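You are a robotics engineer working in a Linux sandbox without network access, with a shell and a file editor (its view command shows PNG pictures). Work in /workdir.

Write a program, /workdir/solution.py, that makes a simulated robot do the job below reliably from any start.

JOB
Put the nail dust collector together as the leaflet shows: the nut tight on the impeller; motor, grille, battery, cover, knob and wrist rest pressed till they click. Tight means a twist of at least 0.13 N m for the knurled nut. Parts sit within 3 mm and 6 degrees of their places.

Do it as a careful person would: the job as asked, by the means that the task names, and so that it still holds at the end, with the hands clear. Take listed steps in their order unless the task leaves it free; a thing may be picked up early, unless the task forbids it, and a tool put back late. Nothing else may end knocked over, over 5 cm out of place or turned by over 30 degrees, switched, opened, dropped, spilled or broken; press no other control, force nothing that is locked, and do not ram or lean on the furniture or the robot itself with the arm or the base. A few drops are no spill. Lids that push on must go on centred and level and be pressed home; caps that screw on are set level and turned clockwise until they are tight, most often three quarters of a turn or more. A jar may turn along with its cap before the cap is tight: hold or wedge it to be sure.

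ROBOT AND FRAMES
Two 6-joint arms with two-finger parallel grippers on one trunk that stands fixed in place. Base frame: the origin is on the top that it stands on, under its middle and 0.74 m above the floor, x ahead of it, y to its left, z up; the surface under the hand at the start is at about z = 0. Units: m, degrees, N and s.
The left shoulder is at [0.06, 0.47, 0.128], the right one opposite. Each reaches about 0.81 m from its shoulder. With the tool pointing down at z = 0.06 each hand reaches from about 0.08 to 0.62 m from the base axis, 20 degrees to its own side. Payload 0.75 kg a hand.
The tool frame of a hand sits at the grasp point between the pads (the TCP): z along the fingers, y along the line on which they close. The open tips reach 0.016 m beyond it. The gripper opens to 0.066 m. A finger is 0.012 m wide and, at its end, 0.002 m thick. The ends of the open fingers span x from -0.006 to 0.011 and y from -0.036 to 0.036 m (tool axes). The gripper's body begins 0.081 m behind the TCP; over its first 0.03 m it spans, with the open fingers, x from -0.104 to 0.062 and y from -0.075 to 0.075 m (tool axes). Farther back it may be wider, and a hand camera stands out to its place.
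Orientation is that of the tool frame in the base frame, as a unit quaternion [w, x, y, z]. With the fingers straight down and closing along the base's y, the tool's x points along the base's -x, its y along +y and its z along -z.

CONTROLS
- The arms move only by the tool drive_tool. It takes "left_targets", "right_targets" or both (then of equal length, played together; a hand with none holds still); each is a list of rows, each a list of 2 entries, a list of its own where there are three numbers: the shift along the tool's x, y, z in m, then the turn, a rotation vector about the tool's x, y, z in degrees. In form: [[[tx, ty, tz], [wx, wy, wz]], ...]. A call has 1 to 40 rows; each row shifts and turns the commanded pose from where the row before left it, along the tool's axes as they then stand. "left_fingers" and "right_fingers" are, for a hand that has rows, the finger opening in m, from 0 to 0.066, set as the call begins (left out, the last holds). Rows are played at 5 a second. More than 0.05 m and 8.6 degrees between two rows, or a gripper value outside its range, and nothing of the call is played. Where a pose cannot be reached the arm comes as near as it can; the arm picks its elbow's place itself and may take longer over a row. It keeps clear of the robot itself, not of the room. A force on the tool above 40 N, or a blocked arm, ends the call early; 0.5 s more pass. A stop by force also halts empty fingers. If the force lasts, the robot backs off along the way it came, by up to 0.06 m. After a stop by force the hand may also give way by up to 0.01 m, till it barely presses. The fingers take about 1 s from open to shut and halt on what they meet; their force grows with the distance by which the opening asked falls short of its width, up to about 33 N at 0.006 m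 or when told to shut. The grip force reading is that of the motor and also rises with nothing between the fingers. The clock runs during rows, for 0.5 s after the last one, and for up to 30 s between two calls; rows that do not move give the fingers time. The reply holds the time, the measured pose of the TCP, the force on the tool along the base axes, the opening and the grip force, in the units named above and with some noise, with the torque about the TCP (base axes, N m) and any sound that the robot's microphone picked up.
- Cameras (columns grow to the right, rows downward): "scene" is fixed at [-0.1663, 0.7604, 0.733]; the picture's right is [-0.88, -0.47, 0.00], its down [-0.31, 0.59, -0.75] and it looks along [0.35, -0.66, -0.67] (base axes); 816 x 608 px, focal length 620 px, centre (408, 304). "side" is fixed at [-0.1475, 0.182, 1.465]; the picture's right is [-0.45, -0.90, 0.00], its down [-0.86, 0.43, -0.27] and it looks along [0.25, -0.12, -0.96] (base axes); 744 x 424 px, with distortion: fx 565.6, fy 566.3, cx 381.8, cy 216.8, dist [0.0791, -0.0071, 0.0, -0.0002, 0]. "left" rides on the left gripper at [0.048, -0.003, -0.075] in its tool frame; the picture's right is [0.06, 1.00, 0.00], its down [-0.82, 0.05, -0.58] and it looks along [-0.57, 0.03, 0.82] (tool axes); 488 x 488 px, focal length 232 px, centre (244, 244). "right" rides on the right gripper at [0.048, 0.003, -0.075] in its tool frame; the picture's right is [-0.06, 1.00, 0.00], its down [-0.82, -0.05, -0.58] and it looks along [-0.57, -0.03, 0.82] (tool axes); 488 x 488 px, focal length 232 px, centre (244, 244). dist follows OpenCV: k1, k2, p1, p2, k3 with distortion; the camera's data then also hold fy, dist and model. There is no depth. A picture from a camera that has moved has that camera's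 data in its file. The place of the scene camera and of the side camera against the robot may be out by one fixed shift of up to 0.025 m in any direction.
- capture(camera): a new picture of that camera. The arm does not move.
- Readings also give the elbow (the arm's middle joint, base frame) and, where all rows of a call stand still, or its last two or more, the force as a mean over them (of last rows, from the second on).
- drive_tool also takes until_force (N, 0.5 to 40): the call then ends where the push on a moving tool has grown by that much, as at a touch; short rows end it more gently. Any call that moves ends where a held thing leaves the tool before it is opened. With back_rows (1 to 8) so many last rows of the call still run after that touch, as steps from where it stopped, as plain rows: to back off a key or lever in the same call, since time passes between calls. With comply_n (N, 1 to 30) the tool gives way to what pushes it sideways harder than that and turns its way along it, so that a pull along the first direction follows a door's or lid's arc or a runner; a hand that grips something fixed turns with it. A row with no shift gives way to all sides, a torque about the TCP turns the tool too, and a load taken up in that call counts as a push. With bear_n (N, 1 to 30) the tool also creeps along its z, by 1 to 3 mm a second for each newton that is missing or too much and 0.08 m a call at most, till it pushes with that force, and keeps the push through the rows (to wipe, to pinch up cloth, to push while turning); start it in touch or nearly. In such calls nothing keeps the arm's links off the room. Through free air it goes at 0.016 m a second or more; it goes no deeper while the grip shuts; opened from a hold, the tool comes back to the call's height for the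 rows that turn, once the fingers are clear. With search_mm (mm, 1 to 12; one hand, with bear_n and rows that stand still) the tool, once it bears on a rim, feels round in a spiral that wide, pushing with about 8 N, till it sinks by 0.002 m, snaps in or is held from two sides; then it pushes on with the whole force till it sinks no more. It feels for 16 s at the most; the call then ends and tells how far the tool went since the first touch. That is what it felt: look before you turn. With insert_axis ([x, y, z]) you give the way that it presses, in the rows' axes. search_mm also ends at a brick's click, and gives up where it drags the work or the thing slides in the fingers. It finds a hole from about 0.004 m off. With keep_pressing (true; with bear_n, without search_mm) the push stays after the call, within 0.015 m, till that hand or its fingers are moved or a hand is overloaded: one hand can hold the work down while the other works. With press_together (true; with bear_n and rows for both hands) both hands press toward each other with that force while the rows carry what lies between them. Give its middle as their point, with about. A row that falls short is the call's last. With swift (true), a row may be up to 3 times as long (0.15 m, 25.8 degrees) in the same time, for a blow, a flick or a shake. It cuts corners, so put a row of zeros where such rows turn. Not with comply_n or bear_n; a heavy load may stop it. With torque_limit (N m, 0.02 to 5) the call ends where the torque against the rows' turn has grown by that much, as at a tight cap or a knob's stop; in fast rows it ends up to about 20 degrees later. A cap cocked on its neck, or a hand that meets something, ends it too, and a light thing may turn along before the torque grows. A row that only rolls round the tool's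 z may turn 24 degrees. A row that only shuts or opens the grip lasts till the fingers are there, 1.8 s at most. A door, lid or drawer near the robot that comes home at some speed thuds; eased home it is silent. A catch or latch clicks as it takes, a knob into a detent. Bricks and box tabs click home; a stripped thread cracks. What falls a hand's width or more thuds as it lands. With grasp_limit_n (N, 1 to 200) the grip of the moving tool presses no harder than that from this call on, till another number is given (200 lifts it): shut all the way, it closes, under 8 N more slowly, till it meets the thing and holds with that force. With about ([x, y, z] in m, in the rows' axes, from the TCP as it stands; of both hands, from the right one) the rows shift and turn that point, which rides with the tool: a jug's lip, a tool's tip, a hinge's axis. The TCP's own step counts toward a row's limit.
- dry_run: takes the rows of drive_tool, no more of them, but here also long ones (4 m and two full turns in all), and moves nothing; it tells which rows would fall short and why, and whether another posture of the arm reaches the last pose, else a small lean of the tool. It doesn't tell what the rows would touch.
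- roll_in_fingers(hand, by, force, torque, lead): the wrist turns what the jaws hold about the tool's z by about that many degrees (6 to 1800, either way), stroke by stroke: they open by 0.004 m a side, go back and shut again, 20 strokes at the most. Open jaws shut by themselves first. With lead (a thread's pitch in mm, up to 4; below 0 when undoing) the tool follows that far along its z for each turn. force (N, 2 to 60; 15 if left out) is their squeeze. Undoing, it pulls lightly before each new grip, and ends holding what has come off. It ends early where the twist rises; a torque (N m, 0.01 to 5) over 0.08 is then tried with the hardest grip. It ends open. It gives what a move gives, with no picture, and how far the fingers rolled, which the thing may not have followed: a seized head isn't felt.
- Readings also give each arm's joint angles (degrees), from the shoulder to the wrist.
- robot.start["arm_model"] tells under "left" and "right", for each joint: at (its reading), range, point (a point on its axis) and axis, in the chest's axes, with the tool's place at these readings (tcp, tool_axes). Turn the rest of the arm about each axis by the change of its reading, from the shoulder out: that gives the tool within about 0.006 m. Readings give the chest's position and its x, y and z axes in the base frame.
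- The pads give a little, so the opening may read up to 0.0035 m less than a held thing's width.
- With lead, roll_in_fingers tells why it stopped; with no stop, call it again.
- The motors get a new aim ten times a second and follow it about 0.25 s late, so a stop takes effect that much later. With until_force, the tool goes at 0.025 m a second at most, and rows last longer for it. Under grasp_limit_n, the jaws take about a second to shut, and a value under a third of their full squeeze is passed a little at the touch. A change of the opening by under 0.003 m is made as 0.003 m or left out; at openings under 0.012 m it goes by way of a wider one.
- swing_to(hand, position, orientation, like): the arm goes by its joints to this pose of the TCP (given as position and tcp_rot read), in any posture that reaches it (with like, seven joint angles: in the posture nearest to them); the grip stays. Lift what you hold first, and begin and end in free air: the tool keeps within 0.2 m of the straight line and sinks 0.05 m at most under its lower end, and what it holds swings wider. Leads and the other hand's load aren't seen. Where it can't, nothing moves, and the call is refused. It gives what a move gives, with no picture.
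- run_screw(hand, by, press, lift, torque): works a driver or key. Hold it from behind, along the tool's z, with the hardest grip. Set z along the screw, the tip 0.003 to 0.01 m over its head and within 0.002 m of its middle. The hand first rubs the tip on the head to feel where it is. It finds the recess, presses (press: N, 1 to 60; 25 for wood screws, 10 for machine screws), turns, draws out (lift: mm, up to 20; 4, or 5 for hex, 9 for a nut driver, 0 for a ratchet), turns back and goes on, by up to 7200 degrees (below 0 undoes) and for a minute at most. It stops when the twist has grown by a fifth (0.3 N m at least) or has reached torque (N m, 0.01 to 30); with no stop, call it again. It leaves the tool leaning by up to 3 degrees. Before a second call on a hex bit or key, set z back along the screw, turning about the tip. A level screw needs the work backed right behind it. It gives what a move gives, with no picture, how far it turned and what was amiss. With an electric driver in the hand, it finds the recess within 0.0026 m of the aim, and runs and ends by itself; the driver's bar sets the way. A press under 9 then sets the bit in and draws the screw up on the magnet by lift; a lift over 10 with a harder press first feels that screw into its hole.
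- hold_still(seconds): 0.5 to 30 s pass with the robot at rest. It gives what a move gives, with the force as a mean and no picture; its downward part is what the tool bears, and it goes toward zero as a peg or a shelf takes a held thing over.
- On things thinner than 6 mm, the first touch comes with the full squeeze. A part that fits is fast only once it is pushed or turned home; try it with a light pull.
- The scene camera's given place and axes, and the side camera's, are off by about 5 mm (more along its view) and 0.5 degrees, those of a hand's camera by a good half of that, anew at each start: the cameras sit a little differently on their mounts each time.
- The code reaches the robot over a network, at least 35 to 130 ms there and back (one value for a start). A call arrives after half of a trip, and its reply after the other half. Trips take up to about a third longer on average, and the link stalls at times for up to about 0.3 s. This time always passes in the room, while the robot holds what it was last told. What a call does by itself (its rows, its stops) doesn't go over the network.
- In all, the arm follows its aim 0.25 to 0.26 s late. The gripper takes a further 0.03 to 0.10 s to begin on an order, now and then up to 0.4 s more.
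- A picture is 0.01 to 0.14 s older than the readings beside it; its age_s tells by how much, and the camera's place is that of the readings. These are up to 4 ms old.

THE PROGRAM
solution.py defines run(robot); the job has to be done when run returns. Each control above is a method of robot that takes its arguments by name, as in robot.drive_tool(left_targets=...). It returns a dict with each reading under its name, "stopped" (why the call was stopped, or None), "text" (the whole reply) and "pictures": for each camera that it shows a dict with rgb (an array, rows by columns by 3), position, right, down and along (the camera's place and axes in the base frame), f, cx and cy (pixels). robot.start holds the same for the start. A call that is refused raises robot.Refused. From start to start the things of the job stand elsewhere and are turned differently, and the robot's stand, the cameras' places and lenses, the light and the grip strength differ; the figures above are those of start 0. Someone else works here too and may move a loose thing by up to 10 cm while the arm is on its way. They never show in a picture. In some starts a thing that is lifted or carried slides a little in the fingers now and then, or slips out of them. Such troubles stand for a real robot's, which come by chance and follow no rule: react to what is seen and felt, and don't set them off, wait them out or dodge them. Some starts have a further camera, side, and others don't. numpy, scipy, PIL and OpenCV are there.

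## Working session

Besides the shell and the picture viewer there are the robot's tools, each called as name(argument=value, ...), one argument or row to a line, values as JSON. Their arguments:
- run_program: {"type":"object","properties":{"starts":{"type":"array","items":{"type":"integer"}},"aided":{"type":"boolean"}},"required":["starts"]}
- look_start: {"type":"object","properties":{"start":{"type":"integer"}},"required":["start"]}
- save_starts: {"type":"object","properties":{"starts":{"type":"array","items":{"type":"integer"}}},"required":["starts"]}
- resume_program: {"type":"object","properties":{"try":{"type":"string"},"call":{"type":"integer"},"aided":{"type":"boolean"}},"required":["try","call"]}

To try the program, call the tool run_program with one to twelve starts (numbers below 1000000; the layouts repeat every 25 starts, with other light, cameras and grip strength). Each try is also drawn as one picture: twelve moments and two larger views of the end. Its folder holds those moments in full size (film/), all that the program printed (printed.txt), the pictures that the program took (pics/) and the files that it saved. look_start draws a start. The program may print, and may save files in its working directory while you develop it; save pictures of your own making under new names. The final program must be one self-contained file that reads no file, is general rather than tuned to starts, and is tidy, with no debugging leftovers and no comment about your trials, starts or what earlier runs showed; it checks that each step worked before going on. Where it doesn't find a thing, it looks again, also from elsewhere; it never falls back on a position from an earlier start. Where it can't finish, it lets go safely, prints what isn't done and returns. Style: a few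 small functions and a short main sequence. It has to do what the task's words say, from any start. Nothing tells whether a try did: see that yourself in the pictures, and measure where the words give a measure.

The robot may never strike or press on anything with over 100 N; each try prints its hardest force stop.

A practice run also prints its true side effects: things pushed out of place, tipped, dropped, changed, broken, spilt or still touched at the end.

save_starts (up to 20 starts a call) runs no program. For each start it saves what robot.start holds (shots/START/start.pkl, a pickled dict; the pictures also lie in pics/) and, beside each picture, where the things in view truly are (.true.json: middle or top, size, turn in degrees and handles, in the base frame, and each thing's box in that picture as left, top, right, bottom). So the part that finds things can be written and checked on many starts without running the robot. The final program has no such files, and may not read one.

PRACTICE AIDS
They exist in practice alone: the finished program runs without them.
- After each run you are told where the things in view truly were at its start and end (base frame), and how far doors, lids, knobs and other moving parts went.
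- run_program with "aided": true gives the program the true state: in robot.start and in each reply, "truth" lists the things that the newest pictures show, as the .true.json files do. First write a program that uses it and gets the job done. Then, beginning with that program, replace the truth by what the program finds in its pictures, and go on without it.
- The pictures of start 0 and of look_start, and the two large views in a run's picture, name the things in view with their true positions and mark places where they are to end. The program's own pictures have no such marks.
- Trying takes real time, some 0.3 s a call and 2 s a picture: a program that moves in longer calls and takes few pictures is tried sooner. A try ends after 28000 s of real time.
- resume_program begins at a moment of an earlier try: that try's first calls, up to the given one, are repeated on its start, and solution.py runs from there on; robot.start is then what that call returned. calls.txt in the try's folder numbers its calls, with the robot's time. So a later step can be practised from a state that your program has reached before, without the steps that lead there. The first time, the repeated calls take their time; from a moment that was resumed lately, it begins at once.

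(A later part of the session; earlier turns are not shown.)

```bash
cd /workdir; cat src/f_bench.py src/g_plan.py
```

```text
# ---------------------------------------------------------------- the bench

FIXTURES = fixture_shape(), np.eye(4)
CARRY = 105
PARK = (0, 260, 290, 10)
SURVEY = [PARK, (45, 260, 290, 10), (90, 260, 290, 10), (95, 330, 280, -18), (62, 350, 280, -16), (25, 350, 280, -12)]
GAZES = [(260, 0, 25), (220, 60, 0), (180, 0, 0), (220, -60, 10), (200, -10, 35)]
BY_SIZE = "leaflet filter impeller grille rest battery nut cover knob motor".split()


def hand_points(opening):
    """Balls that fill the hand, in the tool's frame: rows of a centre and a radius."""
    finger = [(0, 1, 14.5, 1), (7.5, 1, 14.5, 1), (-3, 4, -5, 5), (7, 4, -5, 5), (-10, 11, -28, 10), (7, 11, -28, 10),
              (-17, 16, -52, 12), (13, 16, -52, 12), (-3, 14, -68, 14)]
    half = [(x, y + opening / 2, z, r) for x, y, z, r in finger] + [(10, 59, -89, 19), (-10, 59, -89, 19), (-3, 30, -89, 19), (-92, 12, -115, 20)]
    stem = [(48, 0, -90, 14), (-60, 0, -130, 18), (-8, 0, -115, 34), (0, 0, -155, 38), (0, 0, -200, 38)]
    return np.vstack([half, np.multiply(half, (1, -1, 1, 1)), stem])


def level(place):
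    return at(*place[:2, 3], 0, heading(place[:, 0]))


class Bench:
    """The arms and what is known about the things on the table."""

    def __init__(self, robot):
        self.arms = [Arm(robot, side) for side in ("left", "right")]
        self.things = {thing.name: thing for thing in kit()}
        self.housing = self.things["housing"]
        self.fitted, self.shunned, self.lost = {}, [], False

    def obstacles(self, *left_out):
        """Shapes and poses of the fixtures and of all known things but these."""
        for name, seat in self.fitted.items():
            self.things[name].place = self.housing.place @ seat
        return [FIXTURES] + [(thing.shape, thing.place) for thing in self.things.values()
                             if thing.place is not None and thing.name not in left_out]

    def click_due(self, thing):
        """Whether the thing has yet to snap in, or something has popped out again."""
        heard = "".join(arm.heard for arm in self.arms)
        return thing.clicks + heard.count("pop") > heard.count("snap")

    def clearance(self, tools, balls, *left_out):
        """For each pose of the tool and each of these balls on it, how far it keeps from the obstacles."""
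        points = np.array([apply(tool, balls[:, :3]) for tool in tools])
        gaps = [shape.distance(apply(inv(place), points)) for shape, place in self.obstacles(*left_out)]
        return np.min(gaps, 0) - balls[:, 3]

    # ---- moving

    def station(self, arm, bearing, radius, height, tilt):
        inward = -np.sign(arm.pivots[0, 1])
        return arm.posture(at(*arm.pivots[0, :2], 0, inward * bearing) @ at(radius, 0, height) @ turn(Y, tilt) @ DOWN)

    def park(self, arm):
        q = self.station(arm, *PARK)
        if np.abs(q - arm.q).max() > 3 * DEG:
            self.travel(arm, q)

    def make_way(self, arm):
        self.park(self.arms[1 - self.arms.index(arm)])

    def travel(self, arm, q, opening=None):
        """Goes to a posture by the first route that keeps clear, or else by the clearest."""
        def raised(q):
            higher = arm.posture(at(z=50) @ arm.forward(q + arm.offset))
            return q if higher is None else higher

        def drawn_in(q):
            return np.r_[q[0], self.station(arm, 0, 330, 230, 0)[1:5], q[5]]

        def room(path):
            tools = [arm.forward(q + arm.offset) for q in path]
            floor = [(apply(tool, balls[:, :3])[:, 2] - balls[:, 3]).min() for tool in tools]
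            gaps = np.minimum(self.clearance(tools, balls, arm.load and arm.load.name).min(1), floor)
            return min(0, gaps.min() - min(22, gaps[0] - 2, gaps[-1] - 2))

        balls = hand_points(max(arm.opening, opening or 0))
        if arm.load:
            corners = apply(arm.grip, arm.load.shape.edges[::4, :3])
            balls = np.r_[balls, np.c_[corners, np.ones(len(corners))]]
        start, end = (arm.q, raised(arm.q)), (raised(q), q)
        routes = [(arm.q, q), (*start, *end), (arm.q, drawn_in(arm.q), drawn_in(q), q),
                  (*start, drawn_in(arm.q), drawn_in(q), *end)]
        paths = [[step for leg in zip(route, route[1:]) for step in arm.ramp(*leg)] for route in routes]
        arm.follow(max(paths, key=room), opening=opening)

    # ---- looking

    def scan(self, arm, shift):
        """Pictures of the arm's half of the table; with a shift, from other places."""
        views = []
        self.make_way(arm)
        for bearing, radius, height, tilt in SURVEY:
            self.travel(arm, self.station(arm, bearing - 9 * shift, radius - 15 * shift, height, tilt), OPEN)
            views.append(arm.look())
        return views

    def behold(self, arm, gazes):
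        """Pictures of the housing from these distances and sides; the hand leans as far as it needs to."""
        self.make_way(arm)
        for far, spin, least in gazes:
            point, inward = self.housing.place[:3, 3] + 69 * Z, -np.sign(arm.pivots[0, 1])
            for lean in range(least, 60, 5):
                tool = at(*point, arm.bearing(point)) @ turn(Y, -lean) @ turn(Z, spin * inward) @ DOWN
                tool = tool @ at(0.186 * far - 48, 0, 75 - 0.983 * far)
                q = arm.posture(tool)
                if q is not None and tool[2, 3] > 130 and self.clearance([tool], hand_points(OPEN)).min() > 30:
                    self.travel(arm, q, OPEN)
                    yield arm.look()
                    break

    def calibrate(self, sightings):
        """Finds the joints' offsets that make all sightings of the housing agree; tells whether they do."""
        start = level(sightings[0][0].camera @ sightings[0][1])

        def errors(x):
            self.housing.place = start @ at(x[0], x[1], 0, x[2])
            for arm, offset in zip(self.arms, x[3:].reshape(2, 6)):
                arm.offset = offset * DEG
            misses = [untwist(inv(self.housing.place) @ view.camera @ seen) for view, seen in sightings]
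            return np.r_[(misses / spread(0.6, 0.2)).ravel(), x[3:] / np.tile([1.2, 0.6, 0.6, 3, 3, 3], 2)]

        misses = errors(least_squares(errors, np.zeros(15), loss="soft_l1").x)[:-12].reshape(-1, 6)
        note("misses", misses=misses)  #dev
        return np.percentile(norm(misses[:, :3], axis=1), 75) < 5

    def sight(self, view):
        """The housing's pose in the frame of a camera whose own pose is still rough, or None."""
        arm, area = view.arm, (self.housing.place[:2, 3], (180, 180))
        known = arm.offset
        for roll, pitch in sorted(itertools.product((0, 3.5, -3.5), repeat=2), key=norm):
            arm.offset = known + np.radians([0, 0, 0, roll, pitch, 0])
            for frame, _ in itertools.islice(candidates([view], self.housing, self.housing.lies[0], area, ()), 4):
                place, match = fit(view, self.housing.shape, frame @ at(z=50), spread(4, (1.5, 1.5, 3)), at(z=-50))
                if match > 0.5:
                    place, match = fit(view, self.housing.shape, place @ at(z=50), spread(2, 1.5), at(z=-50))
                if match > 0.7:
                    return inv(view.camera) @ place
        arm.offset = known
        return None

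    def learn_arms(self):
        """Sights the housing with both hands; gives the pictures if they tell the arms' errors."""
        sightings, agreed = [], False
        for arm in self.arms:
            for view in self.behold(arm, GAZES):
                if (seen := self.sight(view)) is not None:
                    sightings.append((view, seen))
                    agreed = self.calibrate(sightings)
        enough = all(sum(view.arm is arm for view, _ in sightings) > 1 for arm in self.arms)
        return [view for view, _ in sightings if agreed and enough]

    def get_bearings(self):
        """Looks over the table, learns the arms' errors on the housing and finds the parts."""
        for shift in range(3):
            views = []
            for arm in self.arms:
                scan = self.scan(arm, shift)
                arm.mount, arm.hue = np.median([fit_mount(view)[0] for view in scan], 0), table_hue(scan)
                views += scan
            self.housing.place = next(candidates(views, self.housing, self.housing.lies[0], TABLE, [FIXTURES]), [None])[0]
            if self.housing.place is not None and (near := self.learn_arms()):
                return self.take_stock(views + near)
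        raise GiveUp("the housing is nowhere to be seen")

    def take_stock(self, views):
        """Finds all loose things anew."""
        loose = [self.things[name] for name in BY_SIZE if name not in self.fitted]
        for thing in loose:
            thing.place = None
        for thing in loose:
            area = ((500, 0), (250, 400)) if thing.name == "leaflet" else TABLE
            found = locate(views, thing, area, self.obstacles())
            thing.place = found.place if found.sure > 0.08 else None


# ---------------------------------------------------------------- planning

Plan = namedtuple("Plan", "cost arm grip goal")
NO_PLAN = Plan(np.inf, None, None, None)
PLAY, HOVER = 10, 90
TILTS = (0, -12, 12, -24, 24, -36)
RIGHTING = [(0, -64, 14), (0, -79, 29), (0, -90, 40), (180, 49, 14), (180, 64, 29), (180, 77, 40)]


def upright(place):
    return place[2, 2] > 0.9


def aloft(place):
    """Whether a thing lies on something other than the table."""
    return place[2, 3] > (6 if upright(place) else 22)


def turns(period):
    return [at(yaw=yaw) for yaw in np.arange(0, 360, period or 15)]


def cheapest(plans):
    return min(plans, key=lambda plan: plan.cost, default=NO_PLAN)


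def grip_on(thing, tips):
    """The pose of a thing in the tool, from the pose of the fingertips on it; the nut is held on the wrist's axis."""
    return inv(tips @ DOWN @ at(-1.0 if thing.name == "nut" else -2.5, 0, -TIPS))


class Planner:
    """Chooses the arm, the grip and the way for one thing."""

    def __init__(self, bench, thing):
        self.bench, self.thing, self.strains = bench, thing, {}

    def strain(self, arm, place, grip):
        """How awkward it is to hold the thing at this place and over it; infinite if it can't be done."""
        tool = place @ inv(grip)
        key = (arm.side, *np.round(tool[:3].ravel() + 0.0003, 2))
        if key not in self.strains:
            self.strains[key] = np.inf
            tools = [at(z=z) @ tool for z in np.linspace(0, CARRY - place[2, 3], 5)]
            q = arm.posture(tool)
            if q is not None and all(arm.posture(above) is not None for above in (tools[-1], tool @ at(z=-HOVER))):
                balls = hand_points(self.thing.width + PLAY)
                gaps = self.bench.clearance(tools + [tool @ at(z=-HOVER)], balls, self.thing.name)
                if gaps.min() > 0.5:
                    squeeze = max(0, 3 - gaps[:, balls[:, 3] > 6].min() / 5) ** 2
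                    stretch = max(0, norm(apply(tool, -200 * Z) - arm.pivots[1]) - 530) / 60
                    failed = sum(norm(gap(tool, other) / spread(20, 20)) < 1 for other in self.bench.shunned)
                    self.strains[key] = squeeze + stretch + 2 * failed + (q[5] / 2) ** 2 + q[3] ** 2
        return self.strains[key]

    def best(self, start, goals, grips, extra):
        picks = [(extra + self.strain(arm, start, grip), arm, grip) for arm in self.bench.arms for grip in grips]
        return cheapest(Plan(cost + self.strain(arm, goal, grip), arm, grip, goal)
                        for cost, arm, grip in picks if cost < np.inf for goal in goals)

    def carry(self, start, goals, tilts, shifts):
        """The best plan with the hand tilted, and shifted along the thing, by one of these amounts."""
        thing, plan = self.thing, NO_PLAN
        for tilt, shift in itertools.product(tilts, shifts):
            if (extra := abs(tilt) / 12 + abs(shift) / 15) < plan.cost:
                tips = at(shift, 0, thing.grip + 5 * abs(np.sin(tilt * DEG)))
                grips = [grip_on(thing, tips @ spin @ turn(Y, tilt)) for spin in turns(0 if thing.round else 180)]
                plan = cheapest([plan, self.best(start, goals, grips, extra)])
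        return plan

    def seat(self, start):
        thing = self.thing
        goals = [level(self.bench.housing.place) @ thing.seat @ spin for spin in turns(thing.lies[-1].period)]
        return self.carry(start, goals, (0,) if thing.name == "nut" else TILTS, (0,))

    def move(self, start, spot):
        return self.carry(start, [spot @ spin for spin in turns(30)], TILTS, (0,) if self.thing.round else (0, 22, -22))

    def tip(self, start, spot, ways):
        """The best plan to take a thing that lies on its side to the spot, leaning in one of these ways."""
        plans = []
        for yaw, tilt, lean in ways:
            foot = -apply(turn(Y, lean), self.thing.shape.edges[:, :3])[:, 2].min()
            goals = [spot @ spin @ at(z=foot) @ turn(Y, lean) for spin in turns(30)]
            grip = grip_on(self.thing, at(z=5, yaw=yaw) @ turn(Y, tilt) @ at(z=-7))
            plans.append(self.best(start, goals, [grip], lean / 15))
        return cheapest(plans)

    def right(self, start, spot):
        return self.tip(start, spot, RIGHTING)

    def shift(self, start, spot):
        return self.tip(start, spot, [(yaw, tilt + side, 94) for yaw, side in ((0, -94), (180, 94)) for tilt in (0, -20, 20)])

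    def free_spots(self):
        """Clear places on the table, those on the thing's way to the housing first."""
        spots = np.array([(x, y, 8) for x in range(-60, 440, 25) for y in range(-450, 451, 25)], float)
        room = self.bench.clearance([pose(spot) for spot in spots], np.zeros((1, 4)), self.thing.name)[:, 0]
        way = norm(spots - self.thing.place[:3, 3], axis=1) + 0.7 * norm(spots - self.bench.housing.place[:3, 3], axis=1)
        order = np.argsort(way - 3 * np.minimum(room, 80))
        return [at(*spots[k, :2]) for k in order if room[k] > self.thing.shape.radius + 25]

    def via(self, first, then):
        """The best plan of the first kind to a free spot from which there is one of the second kind."""
        plans, barren = [], []
        for spot in self.free_spots():
            if len(plans) < 5 and all(norm(spot - other) > 40 for other in barren):
                plan = first(self.thing.place, spot)
                if plan.cost < np.inf and (onward := then(plan.goal).cost) < np.inf:
                    plans.append(plan._replace(cost=plan.cost + onward + 0.1 * len(plans)))
                else:
                    barren.append(spot)
        return cheapest(plans)

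    def next_leg(self):
        """The next plan on the thing's way, and whether it ends at its seat."""
        start = self.thing.place
        if upright(start) and not aloft(start) and (plan := self.seat(start)).cost < np.inf:
            return plan, True
        plan = self.via(self.move if upright(start) else self.right, lambda goal: self.seat(level(goal)))
        if plan.cost == np.inf and not upright(start):
            plan = self.via(self.shift, lambda goal: self.right(goal, level(goal)))
        if plan.cost == np.inf:
            raise GiveUp("no hand can get at it")
        return plan, False
```

```bash
cd /workdir; cat src/h_work.py src/i_fit.py
```

```text
# ---------------------------------------------------------------- handling

def measure(bench, thing, view, shift, degrees):
    """Corrects the place of a loose thing from a picture; tells whether it is there."""
    lie = thing.lies[-1 if upright(thing.place) else 0]
    frame, tilt = thing.place @ inv(lie.pose), degrees
    if not aloft(thing.place):
        frame, tilt = at(z=frame[2, 3]) @ level(frame), 0.3
    slack = spread((shift, shift, shift / 2), (tilt, tilt, degrees))
    place, match = fit(view, thing.shape, frame, slack, lie.pose, bench.obstacles(thing.name))
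    note("measure", name=thing.name, place=place, prior=thing.place, match=match)  #dev
    if match > 0.42:
        thing.place = place
    return match > 0.42


def watch_load(arm, view):
    """Checks that the hand still holds its load and learns how that lies in it."""
    thing, frame = arm.load, view.tool @ at(2.5, 0, 12)
    if arm.opening < thing.width - 6:
        arm.lose()
    body = inv(frame) @ view.tool @ arm.grip
    place, match = fit(view, thing.shape, frame, spread((1.5, 0.4, 1.5), (0.6, 1.5, 1.5)), body)
    if match < 0.6:
        wider = fit(view, thing.shape, frame, spread((3, 0.5, 3), (1, 4, 3)), body)
        place, match = wider if wider[1] > match + 0.1 else (place, match)
    note("load", name=arm.load.name, grip=inv(view.tool) @ place, prior=arm.grip, match=match, opening=arm.opening)  #dev
    if match < 0.33:
        raise Failure("it lies askew in the fingers")
    arm.grip = inv(view.tool) @ place


def watch_housing(bench, view, seat):
    """Measures the housing's pose as it seems from this hand, unless the load hides it."""
    housing, arm, centre = bench.housing, view.arm, at(*seat[:2, 3], 60)
    others = bench.obstacles("housing", "leaflet", arm.load and arm.load.name)[1:]
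    others += [(arm.load.shape, view.tool @ arm.grip)] if arm.load else []
    shown = len(view.visible(housing.shape, housing.place, others))
    for least, slack in ((35, spread(2.5, (0.7, 0.7, 1.5))), (70, spread((6, 6, 3), (0.7, 0.7, 3)))):
        if shown < least:
            note("hidden", shown=shown)  #dev
            return
        place, match = fit(view, housing.shape, level(housing.place) @ centre, slack, inv(centre), others, 0.1)
        note("housing", place=place, prior=housing.place, match=match, shown=shown)  #dev
        if match > 0.5:
            housing.place, bench.lost = place, False
            return
    bench.lost = True
    raise Failure("the housing is not where it was")


def search(bench, thing):
    """Looks over the table and into the housing, from other places each time, till that and the thing are found."""
    housing = bench.housing
    for shift in range(3):
        views, near = [view for arm in bench.arms for view in bench.scan(arm, shift)], []
        found = locate(views, housing, TABLE, [FIXTURES])
        if found.match > 0.4:
            housing.place = level(found.place)
        bench.take_stock(views)
        for arm in bench.arms:
            near += bench.behold(arm, GAZES[shift:shift + 2])
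        for view in near:
            with suppress(Failure):
                watch_housing(bench, view, at())
        if thing.place is None:
            found = locate(near, thing, (housing.place[:2, 3], (160, 160)), bench.obstacles(), range(11, 85, 9))
            note("aloft", name=thing.name, place=found.place, match=found.match, sure=found.sure)  #dev
            thing.place = found.place if found.match > 0.42 else None
        if thing.place is not None and not bench.lost:
            return
    raise GiveUp("the housing is lost" if bench.lost else "it is nowhere to be seen")


def approach(bench, thing):
    """Brings a hand over the thing; gives the plan for it and whether that ends at its seat."""
    for _ in range(5):
        if thing.place is None or bench.lost:
            search(bench, thing)
        planned = thing.place
        plan, last = Planner(bench, thing).next_leg()
        bench.make_way(plan.arm)
        bench.travel(plan.arm, plan.arm.posture(thing.place @ inv(plan.grip) @ at(z=-HOVER)), OPEN)
        view = plan.arm.look()
        if not measure(bench, thing, view, 4, 4):
            found = locate([view], thing, (thing.place[:2, 3], (140, 140)), bench.obstacles(thing.name))
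            thing.place = found.place if found.sure > 0.12 else None
        elif norm(gap(planned, thing.place) / spread(9, 9)) < 1:
            return plan, last
    raise Failure("it does not stay where it is seen")


def pick(bench, thing, plan):
    """Takes the thing, with a look before each step, and lifts it."""
    arm, top = plan.arm, apply(thing.place, thing.shape.edges[:, :3])[:, 2].max()
    tool = thing.place @ inv(plan.grip)
    bench.shunned.append(tool)
    back = at(z=(top + 10 - apply(tool, TIPS * Z)[2]) / tool[2, 2])
    arm.straight(tool @ back, opening=thing.width + PLAY)
    if not measure(bench, thing, arm.look(), 2, 2):
        raise Failure("it has been moved")
    tool = thing.place @ inv(plan.grip)
    tool = at(z=max(0, 1.8 - apply(tool, TIPS * Z)[2])) @ tool
    arm.settle(tool @ back, 1.0)
    arm.straight(tool, 8)
    arm.sink_to(apply(tool, TIPS * Z)[2])
    if not measure(bench, thing, arm.look(), 1.5, 1.5):
        raise Failure("it has been moved")
    grip = inv(arm.tool) @ thing.place
    note("pick", name=thing.name, err=gap(arm.tool, tool), tool=arm.tool)  #dev
    arm.fingers(0)
    arm.load, arm.grip = thing, at(0, -apply(grip, thing.grip * Z)[1], 0) @ grip
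    watch_load(arm, arm.look())
    bench.shunned.pop()
    rise(arm)
    watch_load(arm, arm.look())


def rise(arm):
    """Lifts the hand straight up till it, or its load, is at the height for carrying."""
    height = (arm.tool @ (arm.grip if arm.load else at(z=TIPS + 25)))[2, 3]
    if height < CARRY - 5:
        arm.straight(at(z=CARRY - height) @ arm.tool, 15)


def carry(bench, plan):
    arm = plan.arm
    bench.travel(arm, arm.posture(at(z=CARRY - plan.goal[2, 3]) @ plan.goal @ inv(plan.grip)))


def let_go(arm):
    arm.load = None
    arm.fingers(arm.opening + PLAY + 2)


def set_down(plan):
    arm, thing = plan.arm, plan.arm.load
    foot = apply(plan.goal, thing.shape.edges[:, :3])[:, 2].min()
    arm.straight(at(z=20 - foot) @ plan.goal @ inv(arm.grip), 20)
    arm.straight(at(z=-1 - foot) @ plan.goal @ inv(arm.grip), 8, learn=0)
    thing.place = level(plan.goal) if plan.goal[2, 2] > 0.5 else plan.goal
    let_go(arm)
    arm.straight(arm.tool @ at(z=-HOVER), 20)


# ---------------------------------------------------------------- fitting

ORDER = "motor impeller nut filter grille battery cover knob rest".split()
SNUG, TIGHT = 0.1, 0.2


def watch(bench, arm, seat):
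    """Looks at the load and the housing; gives the load's way from its seat."""
    view = arm.look()
    watch_load(arm, view)
    watch_housing(bench, view, seat)
    return gap(bench.housing.place @ seat, arm.tool @ arm.grip)


def enter(bench, arm, seat):
    """Tries the load on its guide at one spot after another, and then feels round for it."""
    thing, spots = arm.load, np.random.default_rng(0).normal(0, 0.8, (400, 2))
    mouth = seat @ at(z=thing.entry)
    watch(bench, arm, seat)
    arm.settle(bench.housing.place @ mouth, 1.5, arm.grip, 11)
    for _ in range(4 if thing.clicks else 7):
        spot = spots[np.exp(-2 * norm(spots[:, None] - spots, axis=2) ** 2).sum(1).argmax()]
        for _ in range(2):
            watch(bench, arm, seat)
            if not arm.settle(at(*spot) @ bench.housing.place @ mouth, 0.5, arm.grip, 5):
                break
        arm.dip(gap(bench.housing.place @ mouth, arm.tool @ arm.grip)[2] + 7)
        way = watch(bench, arm, seat)
        note("tap", name=arm.load.name, way=way, spot=spot, force=arm.force)  #dev
        say("tap", (way[:3] - thing.entry * Z).round(1))  #dev
        if way[2] < thing.entry - 2:
            return
        spots = spots[norm(spots - way[:2], axis=1) > 0.6]
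        arm.dip(-7)
    arm.settle(bench.housing.place @ mouth, 0.5, arm.grip, 5)
    arm.feel_round(6)
    say("search")  #dev
    if watch(bench, arm, seat)[2] > thing.entry - 2:
        bench.lost = True
        raise Failure("it does not go in")


def press(bench, arm, thing):
    """Pushes harder and harder till the snap is heard."""
    with suppress(Failure):
        for force in range(12, 48, 7):
            if bench.click_due(thing) and arm.force[2] < 31:
                arm.push(force)
                say("p", force, round(arm.force[2]))  #dev
    arm.push(0)


def regrip(bench, arm, nut, seat):
    """Lets go of the nut, rolls the hand back and takes the nut again; the closing fingers centre the hand on it."""
    press(bench, arm, nut)
    tips = bench.housing.place @ seat @ at(z=3.5)
    arm.fingers(nut.width + 14)
    arm.sink_to(tips[2, 3])
    arm.roll_to(-105)
    for again in range(3):
        note("stroke", name="nut", way=gap(tips, arm.tool @ at(z=TIPS)))  #dev
        if again or norm(gap(tips, arm.tool @ at(z=TIPS))[:2]) > 4:
            say("realign")  #dev
            arm.fingers(nut.width + 14)
            arm.straight(at(z=25) @ arm.tool)
            watch_housing(bench, arm.look(), seat)
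            tips = bench.housing.place @ seat @ at(z=3.5)
            arm.settle(tips @ at(yaw=heading((inv(tips) @ arm.tool @ DOWN)[:, 0])) @ DOWN, 0.6, at(z=TIPS), 20)
            arm.dip(18)
        arm.sink_to(tips[2, 3])
        arm.fingers(nut.width - 4.5)
        if arm.opening > nut.width - 3:
            return
    raise GiveUp("the fingers find no hold on it")


def tighten(arm, idle):
    """Turns on in small steps; tells whether the twist, beyond the joint's idle reading, has come up to TIGHT."""
    arm.fingers(0)
    arm.push(5)
    twists = [0, 0]
    while len(twists) < 25 and np.mean(twists[-2:]) < TIGHT:
        arm.roll(1.3)
        twists.append(arm.torque - idle)
    say("tighten", np.round(twists[2:], 2), round(idle, 2), round(arm.opening, 1))  #dev
    return np.mean(twists[-4:]) > TIGHT * 0.85 or np.mean(twists[-2:]) >= TIGHT


def screw(bench, arm, seat):
    """Runs the nut down in strokes and tightens it where they stall; a light push keeps the motor seated."""
    nut, arm.load, idle = arm.load, None, []
    arm.push(6)
    for stroke in range(15):
        arm.push(5)
        free = arm.roll_to(165 if stroke else 120, 9, torque_limit=SNUG)
        say("w", round(arm.q[5] / DEG), arm.torque, arm.heard[-3:])  #dev
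        idle += [arm.torque] if free else []
        regrip(bench, arm, nut, seat)
        if (stroke > 8 or not free) and tighten(arm, np.median(idle or SNUG)):
            return
    raise GiveUp("it does not come tight")


def click(bench, arm, thing, hold):
    """Presses the thing home: as it is held, then with the fingertips on its top."""
    press(bench, arm, thing)
    let_go(arm)
    for again in range(2):
        if bench.click_due(thing):
            arm.straight(at(z=35) @ arm.tool)
            arm.fingers(12)
            arm.settle(hold, 1.0, over=38)
            arm.feel_round(25 if again else 8)
            press(bench, arm, thing)
            say("poke", gap(hold, arm.tool)[:3].round(1))  #dev


def inspect(bench, arm, thing, seat):
    """Looks whether the thing sits in its place."""
    rise(arm)
    arm.fingers(OPEN)
    view = arm.look()
    thing.place = bench.housing.place @ seat
    watch_housing(bench, view, seat)
    goal = bench.housing.place @ seat
    place, match = fit(view, thing.shape, goal, spread(1.5, 1.5), others=bench.obstacles(thing.name))
    way = gap(goal, place)
    note("after", name=thing.name, seat=seat, way=way, match=match, place=place)  #dev
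    say("seen", way[:3].round(1), round(norm(way[3:]) / DEG), round(match, 2), arm.heard)  #dev
    if bench.click_due(thing) or match < 0.3 or norm(way[:3]) > 4:
        thing.place = place if match > 0.42 else None
        raise Failure("it does not sit in its place")
    bench.fitted[thing.name] = seat
    for arm in bench.arms:
        arm.heard = ""


def insert(bench, thing, plan):
    arm, seat = plan.arm, inv(level(bench.housing.place)) @ plan.goal
    checkpoint(bench, "over " + thing.name, goal=plan.goal, side=arm.side)  #dev
    enter(bench, arm, seat)
    if thing.name == "nut":
        screw(bench, arm, seat)
    else:
        arm.straight(at(z=-2 - gap(bench.housing.place @ seat, arm.tool @ arm.grip)[2]) @ arm.tool, 6, learn=0)
    click(bench, arm, thing, bench.housing.place @ seat @ inv(plan.grip))
    inspect(bench, arm, thing, seat)


def back_off(bench, way_out):
    """Brings the hand out into the open and its load back onto the table."""
    arm = way_out.arm
    if arm.load is None and arm.squeeze > 5:
        let_go(arm)
    rise(arm)
    if arm.load:
        carry(bench, way_out)
        set_down(way_out)


def install(bench, thing):
    """Takes the thing to its seat leg by leg, and begins anew when a step fails."""
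    for _ in range(8):
        way_out = None
        try:
            checkpoint(bench, thing.name)  #dev
            plan, last = approach(bench, thing)
            say("\n" + thing.name, plan.arm.side[0], round(plan.cost, 1), "" if last else "via", round(plan.arm.reply["time"]))  #dev
            way_out = plan._replace(goal=thing.place) if last else plan
            pick(bench, thing, plan)
            carry(bench, plan)
            if last:
                return insert(bench, thing, plan)
            watch_load(plan.arm, plan.arm.look())
            set_down(plan)
        except Failure as failure:
            print(f"Trouble with the {thing.name}: {failure}.")
            if way_out:
                with suppress(Failure):
                    back_off(bench, way_out)
    raise GiveUp("all tries failed")


def run(robot):
    bench = Bench(robot)
    try:
        bench.get_bearings()
        note("cal", o=[a.offset for a in bench.arms], m=[a.mount for a in bench.arms], H=bench.housing.place)  #dev
        for name in ORDER:
            install(bench, bench.things[name])
    except (Failure, GiveUp, robot.Refused) as failure:
        print(f"Not done: {', '.join(name for name in ORDER if name not in bench.fitted)} ({failure}).")
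    for arm in bench.arms:
        with suppress(Failure, robot.Refused):
            arm.fingers(arm.opening + PLAY)
            rise(arm)
            bench.park(arm)
```

```bash
cd /workdir; cat dev/mk.sh dev/hook.py dev/off.py dev/calls.py dev/t34.py dev/sh.py; ls runs; du -sh runs; df -h /workdir; free -m; nproc
```

```text
#!/bin/bash
# usage: mk.sh file... : builds solution.py from src + extra + hook
cd /workdir; cat "$@" dev/hook.py > solution.py; python -c "import ast;ast.parse(open('solution.py').read())"; wc -l solution.py


# ======== development wrapper (not part of the final program)
import pickle, os, time as _time, traceback
np.set_printoptions(precision=2, suppress=True, linewidth=170)
LOG = []
class Logged:
    def __init__(s, robot):
        s._r = robot; s.start = robot.start; s.Refused = robot.Refused; LOG.append(('start', {}, robot.start))
    def __getattr__(s, name):
        def call(**kw):
            r = getattr(s._r, name)(**kw); LOG.append((name, kw, r)); return r
        return call
def note(tag, **kw): LOG.append(('note', dict(tag=tag, **kw), None))
_run = run
def run(robot):
    t = _time.process_time()
    try: _run(Logged(robot))
    except Exception: print(*[l[:110] for l in traceback.format_exc().split('\n') if 'File' in l][1:], traceback.format_exc().split('\n')[-2], sep='\n')
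    finally:
        pickle.dump(LOG, open('log.pkl', 'wb')); print('\ncalls', sum(l[0] != 'note' for l in LOG) - 1, 'cpu', round(_time.process_time() - t))
def ncalls(): return BASE[0] + sum(l[0] != 'note' for l in LOG) - 1
BASE, MARKS, FIRST = [0], [], [None]
def checkpoint(b, tag, **kw):
    last = [l[2] for l in LOG if l[2] and 'time' in l[2]][-1]
    arms = [{**{k: getattr(a, k) for k in ('mount', 'offset', 'bias', 'aim', 'q', 'hue', 'grip', 'opening', 'force', 'reply', 'heard')}, 'load': a.load and a.load.name} for a in b.arms]
    MARKS.append(pickle.loads(pickle.dumps(dict(tag=tag, call=ncalls(), time=last['time'], arms=arms, places={k: t.place for k, t in b.things.items()}, fitted=b.fitted, kw=kw))))
    pickle.dump((FIRST[0] or LOG[0][2], MARKS), open('marks.pkl', 'wb')); open('marks.txt', 'a').write(f"{ncalls()} {tag}\n")
def say(*a): print(*[str(x).replace('  ', ' ').replace('[ ', '[') for x in a], end='; ')
import sys,pickle,time,glob,os;sys.path.insert(0,'/workdir/dev')
exec(''.join(open(f).read() for f in sorted(glob.glob('/workdir/src/[a-y]_*.py'))))
np.set_printoptions(precision=2,suppress=True,linewidth=170)
from mont import mont
class Stub:
    Refused=Exception
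class Lazy(View):
    last=[]
    def __init__(s,arm,p):
        s.arm,s.q,s.opening,s.pic=arm,arm.q.copy(),arm.opening,p
    def __getattr__(s,k):
        if k not in('focal','centre','rgb','soft','light','tint','rays','free'):raise AttributeError(k)
        q,o=s.arm.q,s.arm.opening;s.arm.q,s.arm.opening=s.q,s.opening;View.__init__(s,s.arm,s.pic);s.arm.q,s.arm.opening=q,o
        Lazy.last.append(s)
        if len(Lazy.last)>40:
            x=Lazy.last.pop(0)
            for kk in('rgb','soft','light','tint','rays','free'):x.__dict__.pop(kk,None)
        return s.__dict__[k]
def loadrun(name):
    L=pickle.load(open(glob.glob(f'/workdir/runs/{name}/log.pkl')[-1],'rb'));r=Stub();r.start=L[0][2]
    arms={s:Arm(r,s) for s in('left','right')};views=[]
    if 'pictures' in r.start and r.start['left_width']>.06:
        for a in arms.values():a.mount=fit_mount(View(a,r.start['pictures'][a.side]))[0]
    n=0
    for k,(name,kw,rep) in enumerate(L[1:],1):
        if name!='note':n+=1
        if name=='capture':
            a=arms[kw['camera']];p=rep['pictures'][a.side];v=Lazy(a,p);v.call=n;v.tag=L[k+1][1].get('tag') if k+1<len(L) else None;v.truth=rep.get('truth');views.append(v)
        elif rep and 'left_position' in rep:
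            for a in arms.values():a.read(rep)
    return L,arms,views
def truth(n):
    out={}
    import json
    for f in glob.glob(f'/workdir/shots/{n%25}/pics/*.true.json'):
        for t in json.load(open(f))['things']:out[t['name'].split()[-1].replace('pack','battery')]=(np.array(t['centre'])*1e3,t['yaw'])
    return out
def bgr(v):return np.uint8(v.rgb[...,::-1]).copy()
def draw(v,items,z=2,crop=None,others=()):
    im=cv2.resize(bgr(v),None,fx=z,fy=z,interpolation=cv2.INTER_CUBIC);U=[]
    for shape,T in items:
        S=v.visible(shape,T,others)
        if not len(S):continue
        u=v.project(apply(inv(v.camera)@T,S[:,:3]));U.append(u)
        for p in u:cv2.circle(im,tuple(np.round(((p+.5)*z-.5)*8).astype(int)),9,(0,0,255),-1,cv2.LINE_AA,3)
    if crop and U:
        u=np.vstack(U);h=int(max(crop,(u.max(0)-u.min(0)).max()/2+8));h=min(h,244);m=np.clip(((u.min(0)+u.max(0))/2).astype(int),h,488-h);im=im[(m[1]-h)*z:(m[1]+h)*z,(m[0]-h)*z:(m[0]+h)*z]
    return im
def load007(n):
    L,arms,V=loadrun(f'007_start{n}');o,H=pickle.load(open('/workdir/dev/cal007.pkl','rb'))[n]
    for s,a in arms.items():a.offset=o[s]
    return arms,V,H
N007=(0,1,3,4,7,14,17,20,21,23)
def ba(build,p0,free,items,rounds=(4,3,2,2),show=True):
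    """items: [view,frame,body,slack,others]; frame is the prior mean"""
    p=dict(p0);xs=[np.zeros(6) if len(it)<6 else it[5] for it in items];nf=len(free)
    for reach in rounds:
        sh=build(**p);A=np.eye(nf)*.05;b=np.zeros(nf);blocks=[];ms=[]
        for it,x in zip(items,xs):
            v,F,B,slack,oth=it[:5];place=F@twist(x)@B;eye=apply(inv(place),v.camera[:3,3]);S=sh.outline(eye)
            vis=v.visible(sh,place,oth);idx=np.array([np.flatnonzero((S==r).all(1))[0] for r in vis],int)
            if len(idx)<12:blocks.append(None);continue
            C=inv(v.camera)@F;e,n,w=v.edges(moved(C@twist(x)@B,S[idx]),reach,2.)
            f=lambda S,x:((v.project(apply(C@twist(x)@B,S[idx,:3]))-e)*n).sum(1)
            r=f(S,x);cols=[]
            for k in free:
                for h in(1e-4,-1e-4):
                    S2=build(**{**p,k:p[k]+h}).outline(eye)
                    if len(S2)==len(S):break
                cols.append((f(S2,x)-r)/h)
            Jp=np.array(cols).T;Jx=np.array([(f(S,x+np.eye(6)[i]*1e-5)-r)/1e-5 for i in range(6)]).T
            W=w/((.3+.15*reach**1.3)**2+(2*r)**2);Hxx=Jx.T*W@Jx+np.diag(slack**-2.);Hpx=Jp.T*W@Jx;gx=Jx.T*W@r+x/slack**2;Hi=inv(Hxx)
            A+=Jp.T*W@Jp-Hpx@Hi@Hpx.T;b+=Jp.T*W@r-Hpx@Hi@gx;blocks.append((Hi,Hpx,gx));ms.append(np.mean(np.sqrt(w)*np.exp(-(r/.9)**2)))
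        d=-np.linalg.solve(A,b)*1.3;p.update({k:p[k]+x for k,x in zip(free,d)})
        xs=[x if bl is None else x-1.3*bl[0]@(bl[2]+bl[1].T@d/1.3) for x,bl in zip(xs,blocks)]
    if show:print(len(items),' '.join(f'{k}={p[k]:.2f}({s:.2f})' for k,s in zip(free,np.sqrt(np.diag(inv(A))))),'match',np.percentile(ms,[10,50,90]))
    return p,[it[1]@twist(x)@it[2] for it,x in zip(items,xs)]
def replay(name):
    """views with notes attached, calibrated arms"""
    L,arms,V=loadrun(name);c=[l[1] for l in L if l[0]=='note' and l[1]['tag'] in('cal','resume')]
    base=0
    if c and c[0]['tag']=='cal':
        for a,o,m in zip(arms.values(),c[0]['o'],c[0]['m']):a.offset=o;a.mount=m
    elif c:
        base=c[0]['mark']['call']
        for a,d in zip(arms.values(),c[0]['mark']['arms']):a.offset=d['offset'];a.mount=d['mount'];a.hue=d['hue']
    it=iter(V);v=None;nm=''
    for n,kw,rep in L[1:]:
        if n=='capture':v=next(it);v.notes={};v.call+=base;v.name=nm
        elif n=='note' and v is not None:
            v.notes[kw['tag']]=kw;nm=v.name=kw.get('name',nm)
    return L,arms,V
KIT={t.name:t for t in kit()}
def show(v,z=1,crop=None):
    it=[];n=v.notes;lab=f'{v.call} {v.name}'
    if 'measure' in n:it.append((KIT[v.name].shape,n['measure']['place']));lab+=f" m{n['measure']['match']:.2f}"
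    if 'load' in n:it.append((KIT[v.name].shape,v.tool@n['load']['grip']));lab+=f" l{n['load']['match']:.2f}"
    im=draw(v,it,z,crop if 'housing' not in n else None)
    if 'housing' in n:
        S=v.visible(KIT['housing'].shape,n['housing']['place'],it);lab+=f" h{n['housing']['match']:.2f}"
        for p in v.project(apply(inv(v.camera)@n['housing']['place'],S[:,:3])):cv2.circle(im,tuple(np.round(((p+.5)*z-.5)*8).astype(int)),9,(255,0,255),-1,cv2.LINE_AA,3)
    return im,lab+' '+' '.join(k for k in n if k not in('measure','load','housing'))
def sheet(V,cols=4,w=400,out='/workdir/dev/m.png',z=2,crop=None):
    r=[show(v,z,crop) for v in V];mont([x[0] for x in r],cols,out,w,[x[1] for x in r])
def note(*a,**k):pass
def say(*a):print(*a)
exec(open('/workdir/dev/off.py').read())
L,arms,V=replay(sys.argv[1]);lo,hi=int(sys.argv[2]),int(sys.argv[3]);k=0;t=0
for n,kw,r in L[1:]:
    if n=='note':
        if lo<=k<=hi:
            if kw['tag']=='load':g=gap(kw['prior'],kw['grip']);print('    load',kw['name'],'m%.2f'%kw['match'],g[:3].round(1),(g[3:]/DEG).round(1))
            elif kw['tag'] in('measure','housing'):g=gap(kw['prior'],kw['place']);print('   ',kw['tag'],kw.get('name',''),'m%.2f'%kw['match'],kw['place'][:3,3].round(1),g[:3].round(1),(g[3:]/DEG).round(1),kw.get('shown',''))
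            else:print('   ',kw['tag'],{a:(b.round(2) if isinstance(b,np.ndarray) else b) for a,b in kw.items() if a!='tag' and not(isinstance(b,np.ndarray) and b.ndim>1) and not isinstance(b,list)})
        continue
    k+=1
    if n=='drive_tool':
        s='left' if 'left_targets' in kw else 'right';a=arms[s];a.read(r)
        if lo<=k<=hi:print(k,s[0],len(kw[s+'_targets']),'%.1fs'%(r['time']-t),'tips',apply(a.tool,TIPS*Z).round(1),'z',(a.tool[:2,2]/DEG).round(1),'q5',round(a.q[5]/DEG),'F',a.force,'T',r[s+'_wrist_torque'][2],'o',round(a.opening,1),r[s+'_grip_force'],*[f'{x}={np.round(y,3)}' for x,y in kw.items() if 'targets' not in x and x!='insert_axis'],(r.get('heard') or '')[:30],(r['stopped'] or '')[:100])
        t=r['time']
exec(open('/workdir/dev/off.py').read())
L,arms,V=replay(sys.argv[1]);lo,hi=int(sys.argv[2]),int(sys.argv[3]);k=0;last=None
for n,kw,r in L[1:]:
    if n=='note':continue
    k+=1
    if lo<=k<=hi:
        T=r.get('truth');T=T['things'] if isinstance(T,dict) else T
        if T:
            s=' | '.join(f"{t['name'].split()[-1]} {np.round(np.array(t['centre'])*1e3,1).tolist()} {t['yaw']}" for t in T if t['name'].split()[-1] in sys.argv[4:])
            if s!=last or r.get('heard'):print(k,n[:4],s,r.get('heard') or '')
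            last=s
exec(open('/workdir/dev/off.py').read())
L,arms,V=replay(sys.argv[1]);lo,hi=int(sys.argv[2]),int(sys.argv[3]);V=[v for v in V if lo<=v.call<=hi]
cols=int(sys.argv[4]) if len(sys.argv)>4 else 4
sheet(V,cols,1500//cols,crop=int(sys.argv[5]) if len(sys.argv)>5 else None);print(len(V))
003_start0
004_start0
005_start0
006_start11
006_start13
006_start2
007_start0
007_start1
007_start14
007_start17
007_start20
007_start21
007_start23
007_start3
007_start4
007_start7
008_start4
009_start0
010_start0
010_start2
011_start0
012_start0
013_start0
014_start0
015_start0
016_start0
016_start11
016_start2
016_start7
017_start11
018_start0
018_start5
019_start0
020_start0
020_start25
020_start50
021_start1
021_start10
021_start11
021_start12
021_start2
021_start3
021_start4
021_start5
021_start6
021_start7
021_start8
021_start9
3.4G	runs
Filesystem      Size  Used Avail Use% Mounted on
/dev/vda        252G  4.9G   77G   7% /
               total        used        free      shared  buff/cache   available
Mem:            3984         360        2927          13         926        3623
Swap:              0           0           0
2
```

```bash
cd /workdir; for s in 3 4 5 7 9 11; do echo "== $s"; head -c 2500 runs/021_start$s/printed.txt; echo; tail -n 2 runs/021_start$s/printed.txt; done; ls runs/021_start3; ps aux | head -30
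```

```text
== 3

motor r 8.5 via 239; 
motor l 5.2  294; tap [-1.  1.7 -5.3]; p 12 11; p 19 16; seen [-0.7 1.2 2.2] 2 0.74 snap; 
impeller l 0.1  359; tap [-0.6 0.7 -6.8]; seen [-0.3 0.1 -1.8] 1 0.74 ; 
nut l 5.1 via 434; 
nut l 2.2  466; tap [0.4 -0.4 -5.9]; w -119 0.12 pop; p 12 16; p 19 19; p 26 24; w -164 0.06 pop; p 12 10; p 19 18; p 26 24; realign; w -165 0.06 nap; w -165 0.09 nap; w -165 0.13 nap; w -165 0.09 nap; w -165 0.1 nap; w -165 0.14 nap; w -120 -0.06 nap; tighten [0.12 0.08 0.12 0.05 0.08 0.1 0.12 0.05 0.16 0.28] 0.1 22.3; seen [-0.4 -0.2 0.3] 0 0.6 popsnappopsnap; 
filter l 0.0  774; tap [-0.4 1.1 -5. ]; seen [0.2 0.8 0.2] 2 0.73 ; 
grille l 0.0  845; tap [-0.8 0.5 -2.4]; p 12 12; p 19 20; p 26 24; seen [-0.4 0.5 1.7] 0 0.61 snap; 
battery r 5.5  909; tap [-0.2 -0.8 -2.2]; p 12 8; seen [-1.3 0.2 0.2] 2 0.96 snap; 
cover r 1.8  992; tap [-0.2 -0.6 -6.8]; p 12 14; p 19 22; seen [0.5 0. -0.7] 1 0.69 snap; 
knob r 0.4  1049; tap [-0. -0.3 -6. ]; p 12 12; p 19 18; seen [0. -0.1 0.8] 1 0.7 snap; 
rest r 5.1  1122; tap [-1.  1.3 -3.4]; p 12 11; p 19 19; seen [-1. -0.4 1. ] 1 0.85 snap; 
calls 484 cpu 232

rest r 5.1  1122; tap [-1.  1.3 -3.4]; p 12 11; p 19 19; seen [-1. -0.4 1. ] 1 0.85 snap; 
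calls 484 cpu 232
== 4

motor r 8.1 via 257; 
motor r 5.0  307; tap [0.  0.1 -2.8]; p 12 14; p 19 21; seen [0.8 -0.9 0.8] 0 0.66 snap; 
impeller l 0.1  404; tap [-0.2 0.9 -6.4]; seen [0.2 0.2 -1.6] 0 0.72 ; 
nut r 3.0  464; tap [-0.3 -0.3 -2.8]; w 119 0.11 pop; p 12 13; p 19 19; p 26 22; p 33 34; w 164 0.08 pop; p 12 11; p 19 18; w 164 0.09 pop; p 12 11; p 19 18; w 165 0.07 nap; w 164 0.13 pop; p 12 12; p 19 19; p 26 28; p 33 35; w 164 0.07 pop; p 12 11; p 19 19; p 26 27; w 164 0.07 pop; p 12 12; p 19 18; p 26 26; w 164 0.08 pop; p 12 9; p 19 20; w 67 -0.19 nap; realign; tighten [0.15 0.11 0.14 0.12 0.15 0.12 0.2 0.16 0.17 0.22 0.25] 0.08 22.7; seen [0.1 0.1 -1.2] 0 0.74 popsnappopsnappopsnappopsnappopsnappopsnap; 
filter l 0.3  874; tap [-0.4 -0.4 -6.1]; seen [0.6 0.9 -0.2] 1 0.78 ; 
grille l 0.1  946; tap [-0.1 -1.5 -2.4]; p 12 12; p 19 21; p 26 27; p 33 33; p 12 4; p 19 10; p 26 20; p 33 29; poke [-1.6 5.3 8.2]; seen [-0.4 0.6 1.7] 0 0.61 snap; 
battery r 1.0  1085; tap [-1.1 -0.1 -6.2]; p 12 8; p 19 20; seen [-0.5 0.4 1.6] 2 0.9 snap; 
cover r 0.5  1173; tap [-1. -0.7 -6.8]; p 12 13; p 19 19; seen [-0.2 0.1 0.4] 2 0.68 snap; 
knob r 1.4  1248; tap [0.2 -0.5 -7. ]; p 12 14; p 19 20; seen [-0.2 -0.2 1.3] 1 0.74 snap; 
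rest r 1.2  1314; tap [-1.2 2.9 -6.3]; p 12 14; p 19 23; seen [-0.8 0.1 -0.5] 0 0.82 snap; 
calls 561 cpu 217

rest r 1.2  1314; tap [-1.2 2.9 -6.3]; p 12 14; p 19 23; seen [-0.8 0.1 -0.5] 0 0.82 snap; 
calls 561 cpu 217
== 5

motor r 8.4 via 248; 
motor r 4.9  284; tap [0.2 0.1 -3.1]; p 12 12; p 19 19; p 26 28; p 33 34; Not done: motor, impeller, nut, filter, grille, battery, cover, knob, rest (row 1 steps farther than a row can; nothing moved).

calls 97 cpu 190


calls 97 cpu 190
== 7

motor r 8.7 via 234; Trouble with the motor: it has been moved.
Trouble with the motor: it does not stay where it is seen.
Trouble with the motor: it does not stay where it is seen.
Trouble with the motor: it does not stay where it is seen.
Trouble with the motor: it does not stay where it is seen.
Trouble with the motor: it does not stay where it is seen.
Trouble with the motor: it does not stay where it is seen.
Trouble with the motor: it does not stay where it is seen.
Not done: motor, impeller, nut, filter, grille, battery, cover, knob, rest (all tries failed).

calls 1387 cpu 2378


calls 1387 cpu 2378
== 9

motor r 7.7 via 228; 
motor r 5.0  272; tap [0.3 0.3 -4.8]; p 12 12; p 19 21; Trouble with the motor: it is out of the right arm's reach.

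motor l 4.5 via 520; Trouble with the motor: it has been moved.

motor l 4.6 via 557; Trouble with the motor: it has been moved.

motor l 4.6 via 606; Trouble with the motor: it has been moved.
Trouble with the motor: it does not stay where it is seen.

motor l 4.4 via 2019; Trouble with the motor: it has been moved.

motor l 4.5 via 2051; Trouble with the motor: it has been moved.
Not done: motor, impeller, nut, filter, grille, battery, cover, knob, rest (all tries failed).

calls 557 cpu 975


calls 557 cpu 975
== 11

motor r 4.5  293; tap [-0.5 1.3 -6.4]; p 12 13; p 19 20; seen [0.6 -0.9 0.6] 1 0.64 snap; 
impeller l 0.1  395; tap [-0.2 0.8 -6.3]; seen [-0.1 0.2 -1.8] 0 0.72 ; 
nut r 1.9  462; tap [-0.5 -0.7 -2.8]; w 119 0.05 ; realign; realign; Not done: nut, filter, grille, battery, cover, knob, rest (the fingers find no hold on it).

calls 186 cpu 185


calls 186 cpu 185
calls.txt
film
film.png
log.pkl
marks.pkl
marks.txt
pics
printed.txt
solution.py
USER       PID %CPU %MEM    VSZ   RSS TTY      STAT START   TIME COMMAND
root         1  0.5  0.3  66500 14040 ?        S<Ll Dec27   2:39 /process_api --firecracker-init --addr 0.0.0.0:2024 --max-ws-buffer-size 32768 --block-local-connections --log-vsock-port 5002 --control-vsock-port 5001 --listen-vsock-port 2024 --tcp-readiness-only --auth-required
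root         2  0.0  0.0      0     0 ?        S    Dec27   0:00 [kthreadd]
root         3  0.0  0.0      0     0 ?        S    Dec27   0:00 [pool_workqueue_release]
root         4  0.0  0.0      0     0 ?        I<   Dec27   0:00 [kworker/R-rcu_gp]
root         5  0.0  0.0      0     0 ?        I<   Dec27   0:00 [kworker/R-sync_wq]
root         6  0.0  0.0      0     0 ?        I<   Dec27   0:00 [kworker/R-kvfree_rcu_reclaim]
root         7  0.0  0.0      0     0 ?        I<   Dec27   0:00 [kworker/R-slub_flushwq]
root         8  0.0  0.0      0     0 ?        I<   Dec27   0:00 [kworker/R-netns]
root        10  0.0  0.0      0     0 ?        I<   Dec27   0:00 [kworker/0:0H-kblockd]
root        13  0.0  0.0      0     0 ?        I<   Dec27   0:00 [kworker/R-mm_percpu_wq]
root        14  0.0  0.0      0     0 ?        S    Dec27   0:00 [ksoftirqd/0]
root        15  0.0  0.0      0     0 ?        I    Dec27   0:08 [rcu_preempt]
root        16  0.0  0.0      0     0 ?        S    Dec27   0:00 [rcu_exp_par_gp_kthread_worker/0]
root        17  0.0  0.0      0     0 ?        S    Dec27   0:00 [rcu_exp_gp_kthread_worker]
root        18  0.0  0.0      0     0 ?        S    Dec27   0:00 [migration/0]
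root        19  0.0  0.0      0     0 ?        I<   Dec27   0:00 [kworker/R-vmap_drain]
root        20  0.0  0.0      0     0 ?        I<   Dec27   0:00 [kworker/R-vmap_drain_helpers]
root        21  0.0  0.0      0     0 ?        S    Dec27   0:00 [cpuhp/0]
root        22  0.0  0.0      0     0 ?        S    Dec27   0:00 [cpuhp/1]
root        23  0.0  0.0      0     0 ?        S    Dec27   0:00 [migration/1]
root        24  0.0  0.0      0     0 ?        S    Dec27   0:00 [ksoftirqd/1]
root        26  0.0  0.0      0     0 ?        I<   Dec27   0:00 [kworker/1:0H-kblockd]
root        27  0.0  0.0      0     0 ?        S    Dec27   0:00 [kdevtmpfs]
root        28  0.0  0.0      0     0 ?        I<   Dec27   0:00 [kworker/R-inet_frag_wq]
root        29  0.0  0.0      0     0 ?        I    Dec27   0:00 [rcu_tasks_kthread]
root        30  0.0  0.0      0     0 ?        I    Dec27   0:00 [rcu_tasks_rude_kthread]
root        31  0.0  0.0      0     0 ?        I<   Dec27   0:00 [kworker/R-cgroup_pidlist_destroy]
root        32  0.0  0.0      0     0 ?        S    Dec27   0:00 [kauditd]
root        33  0.0  0.0      0     0 ?        S<   Dec27   0:00 [pr/ttyS0]
```

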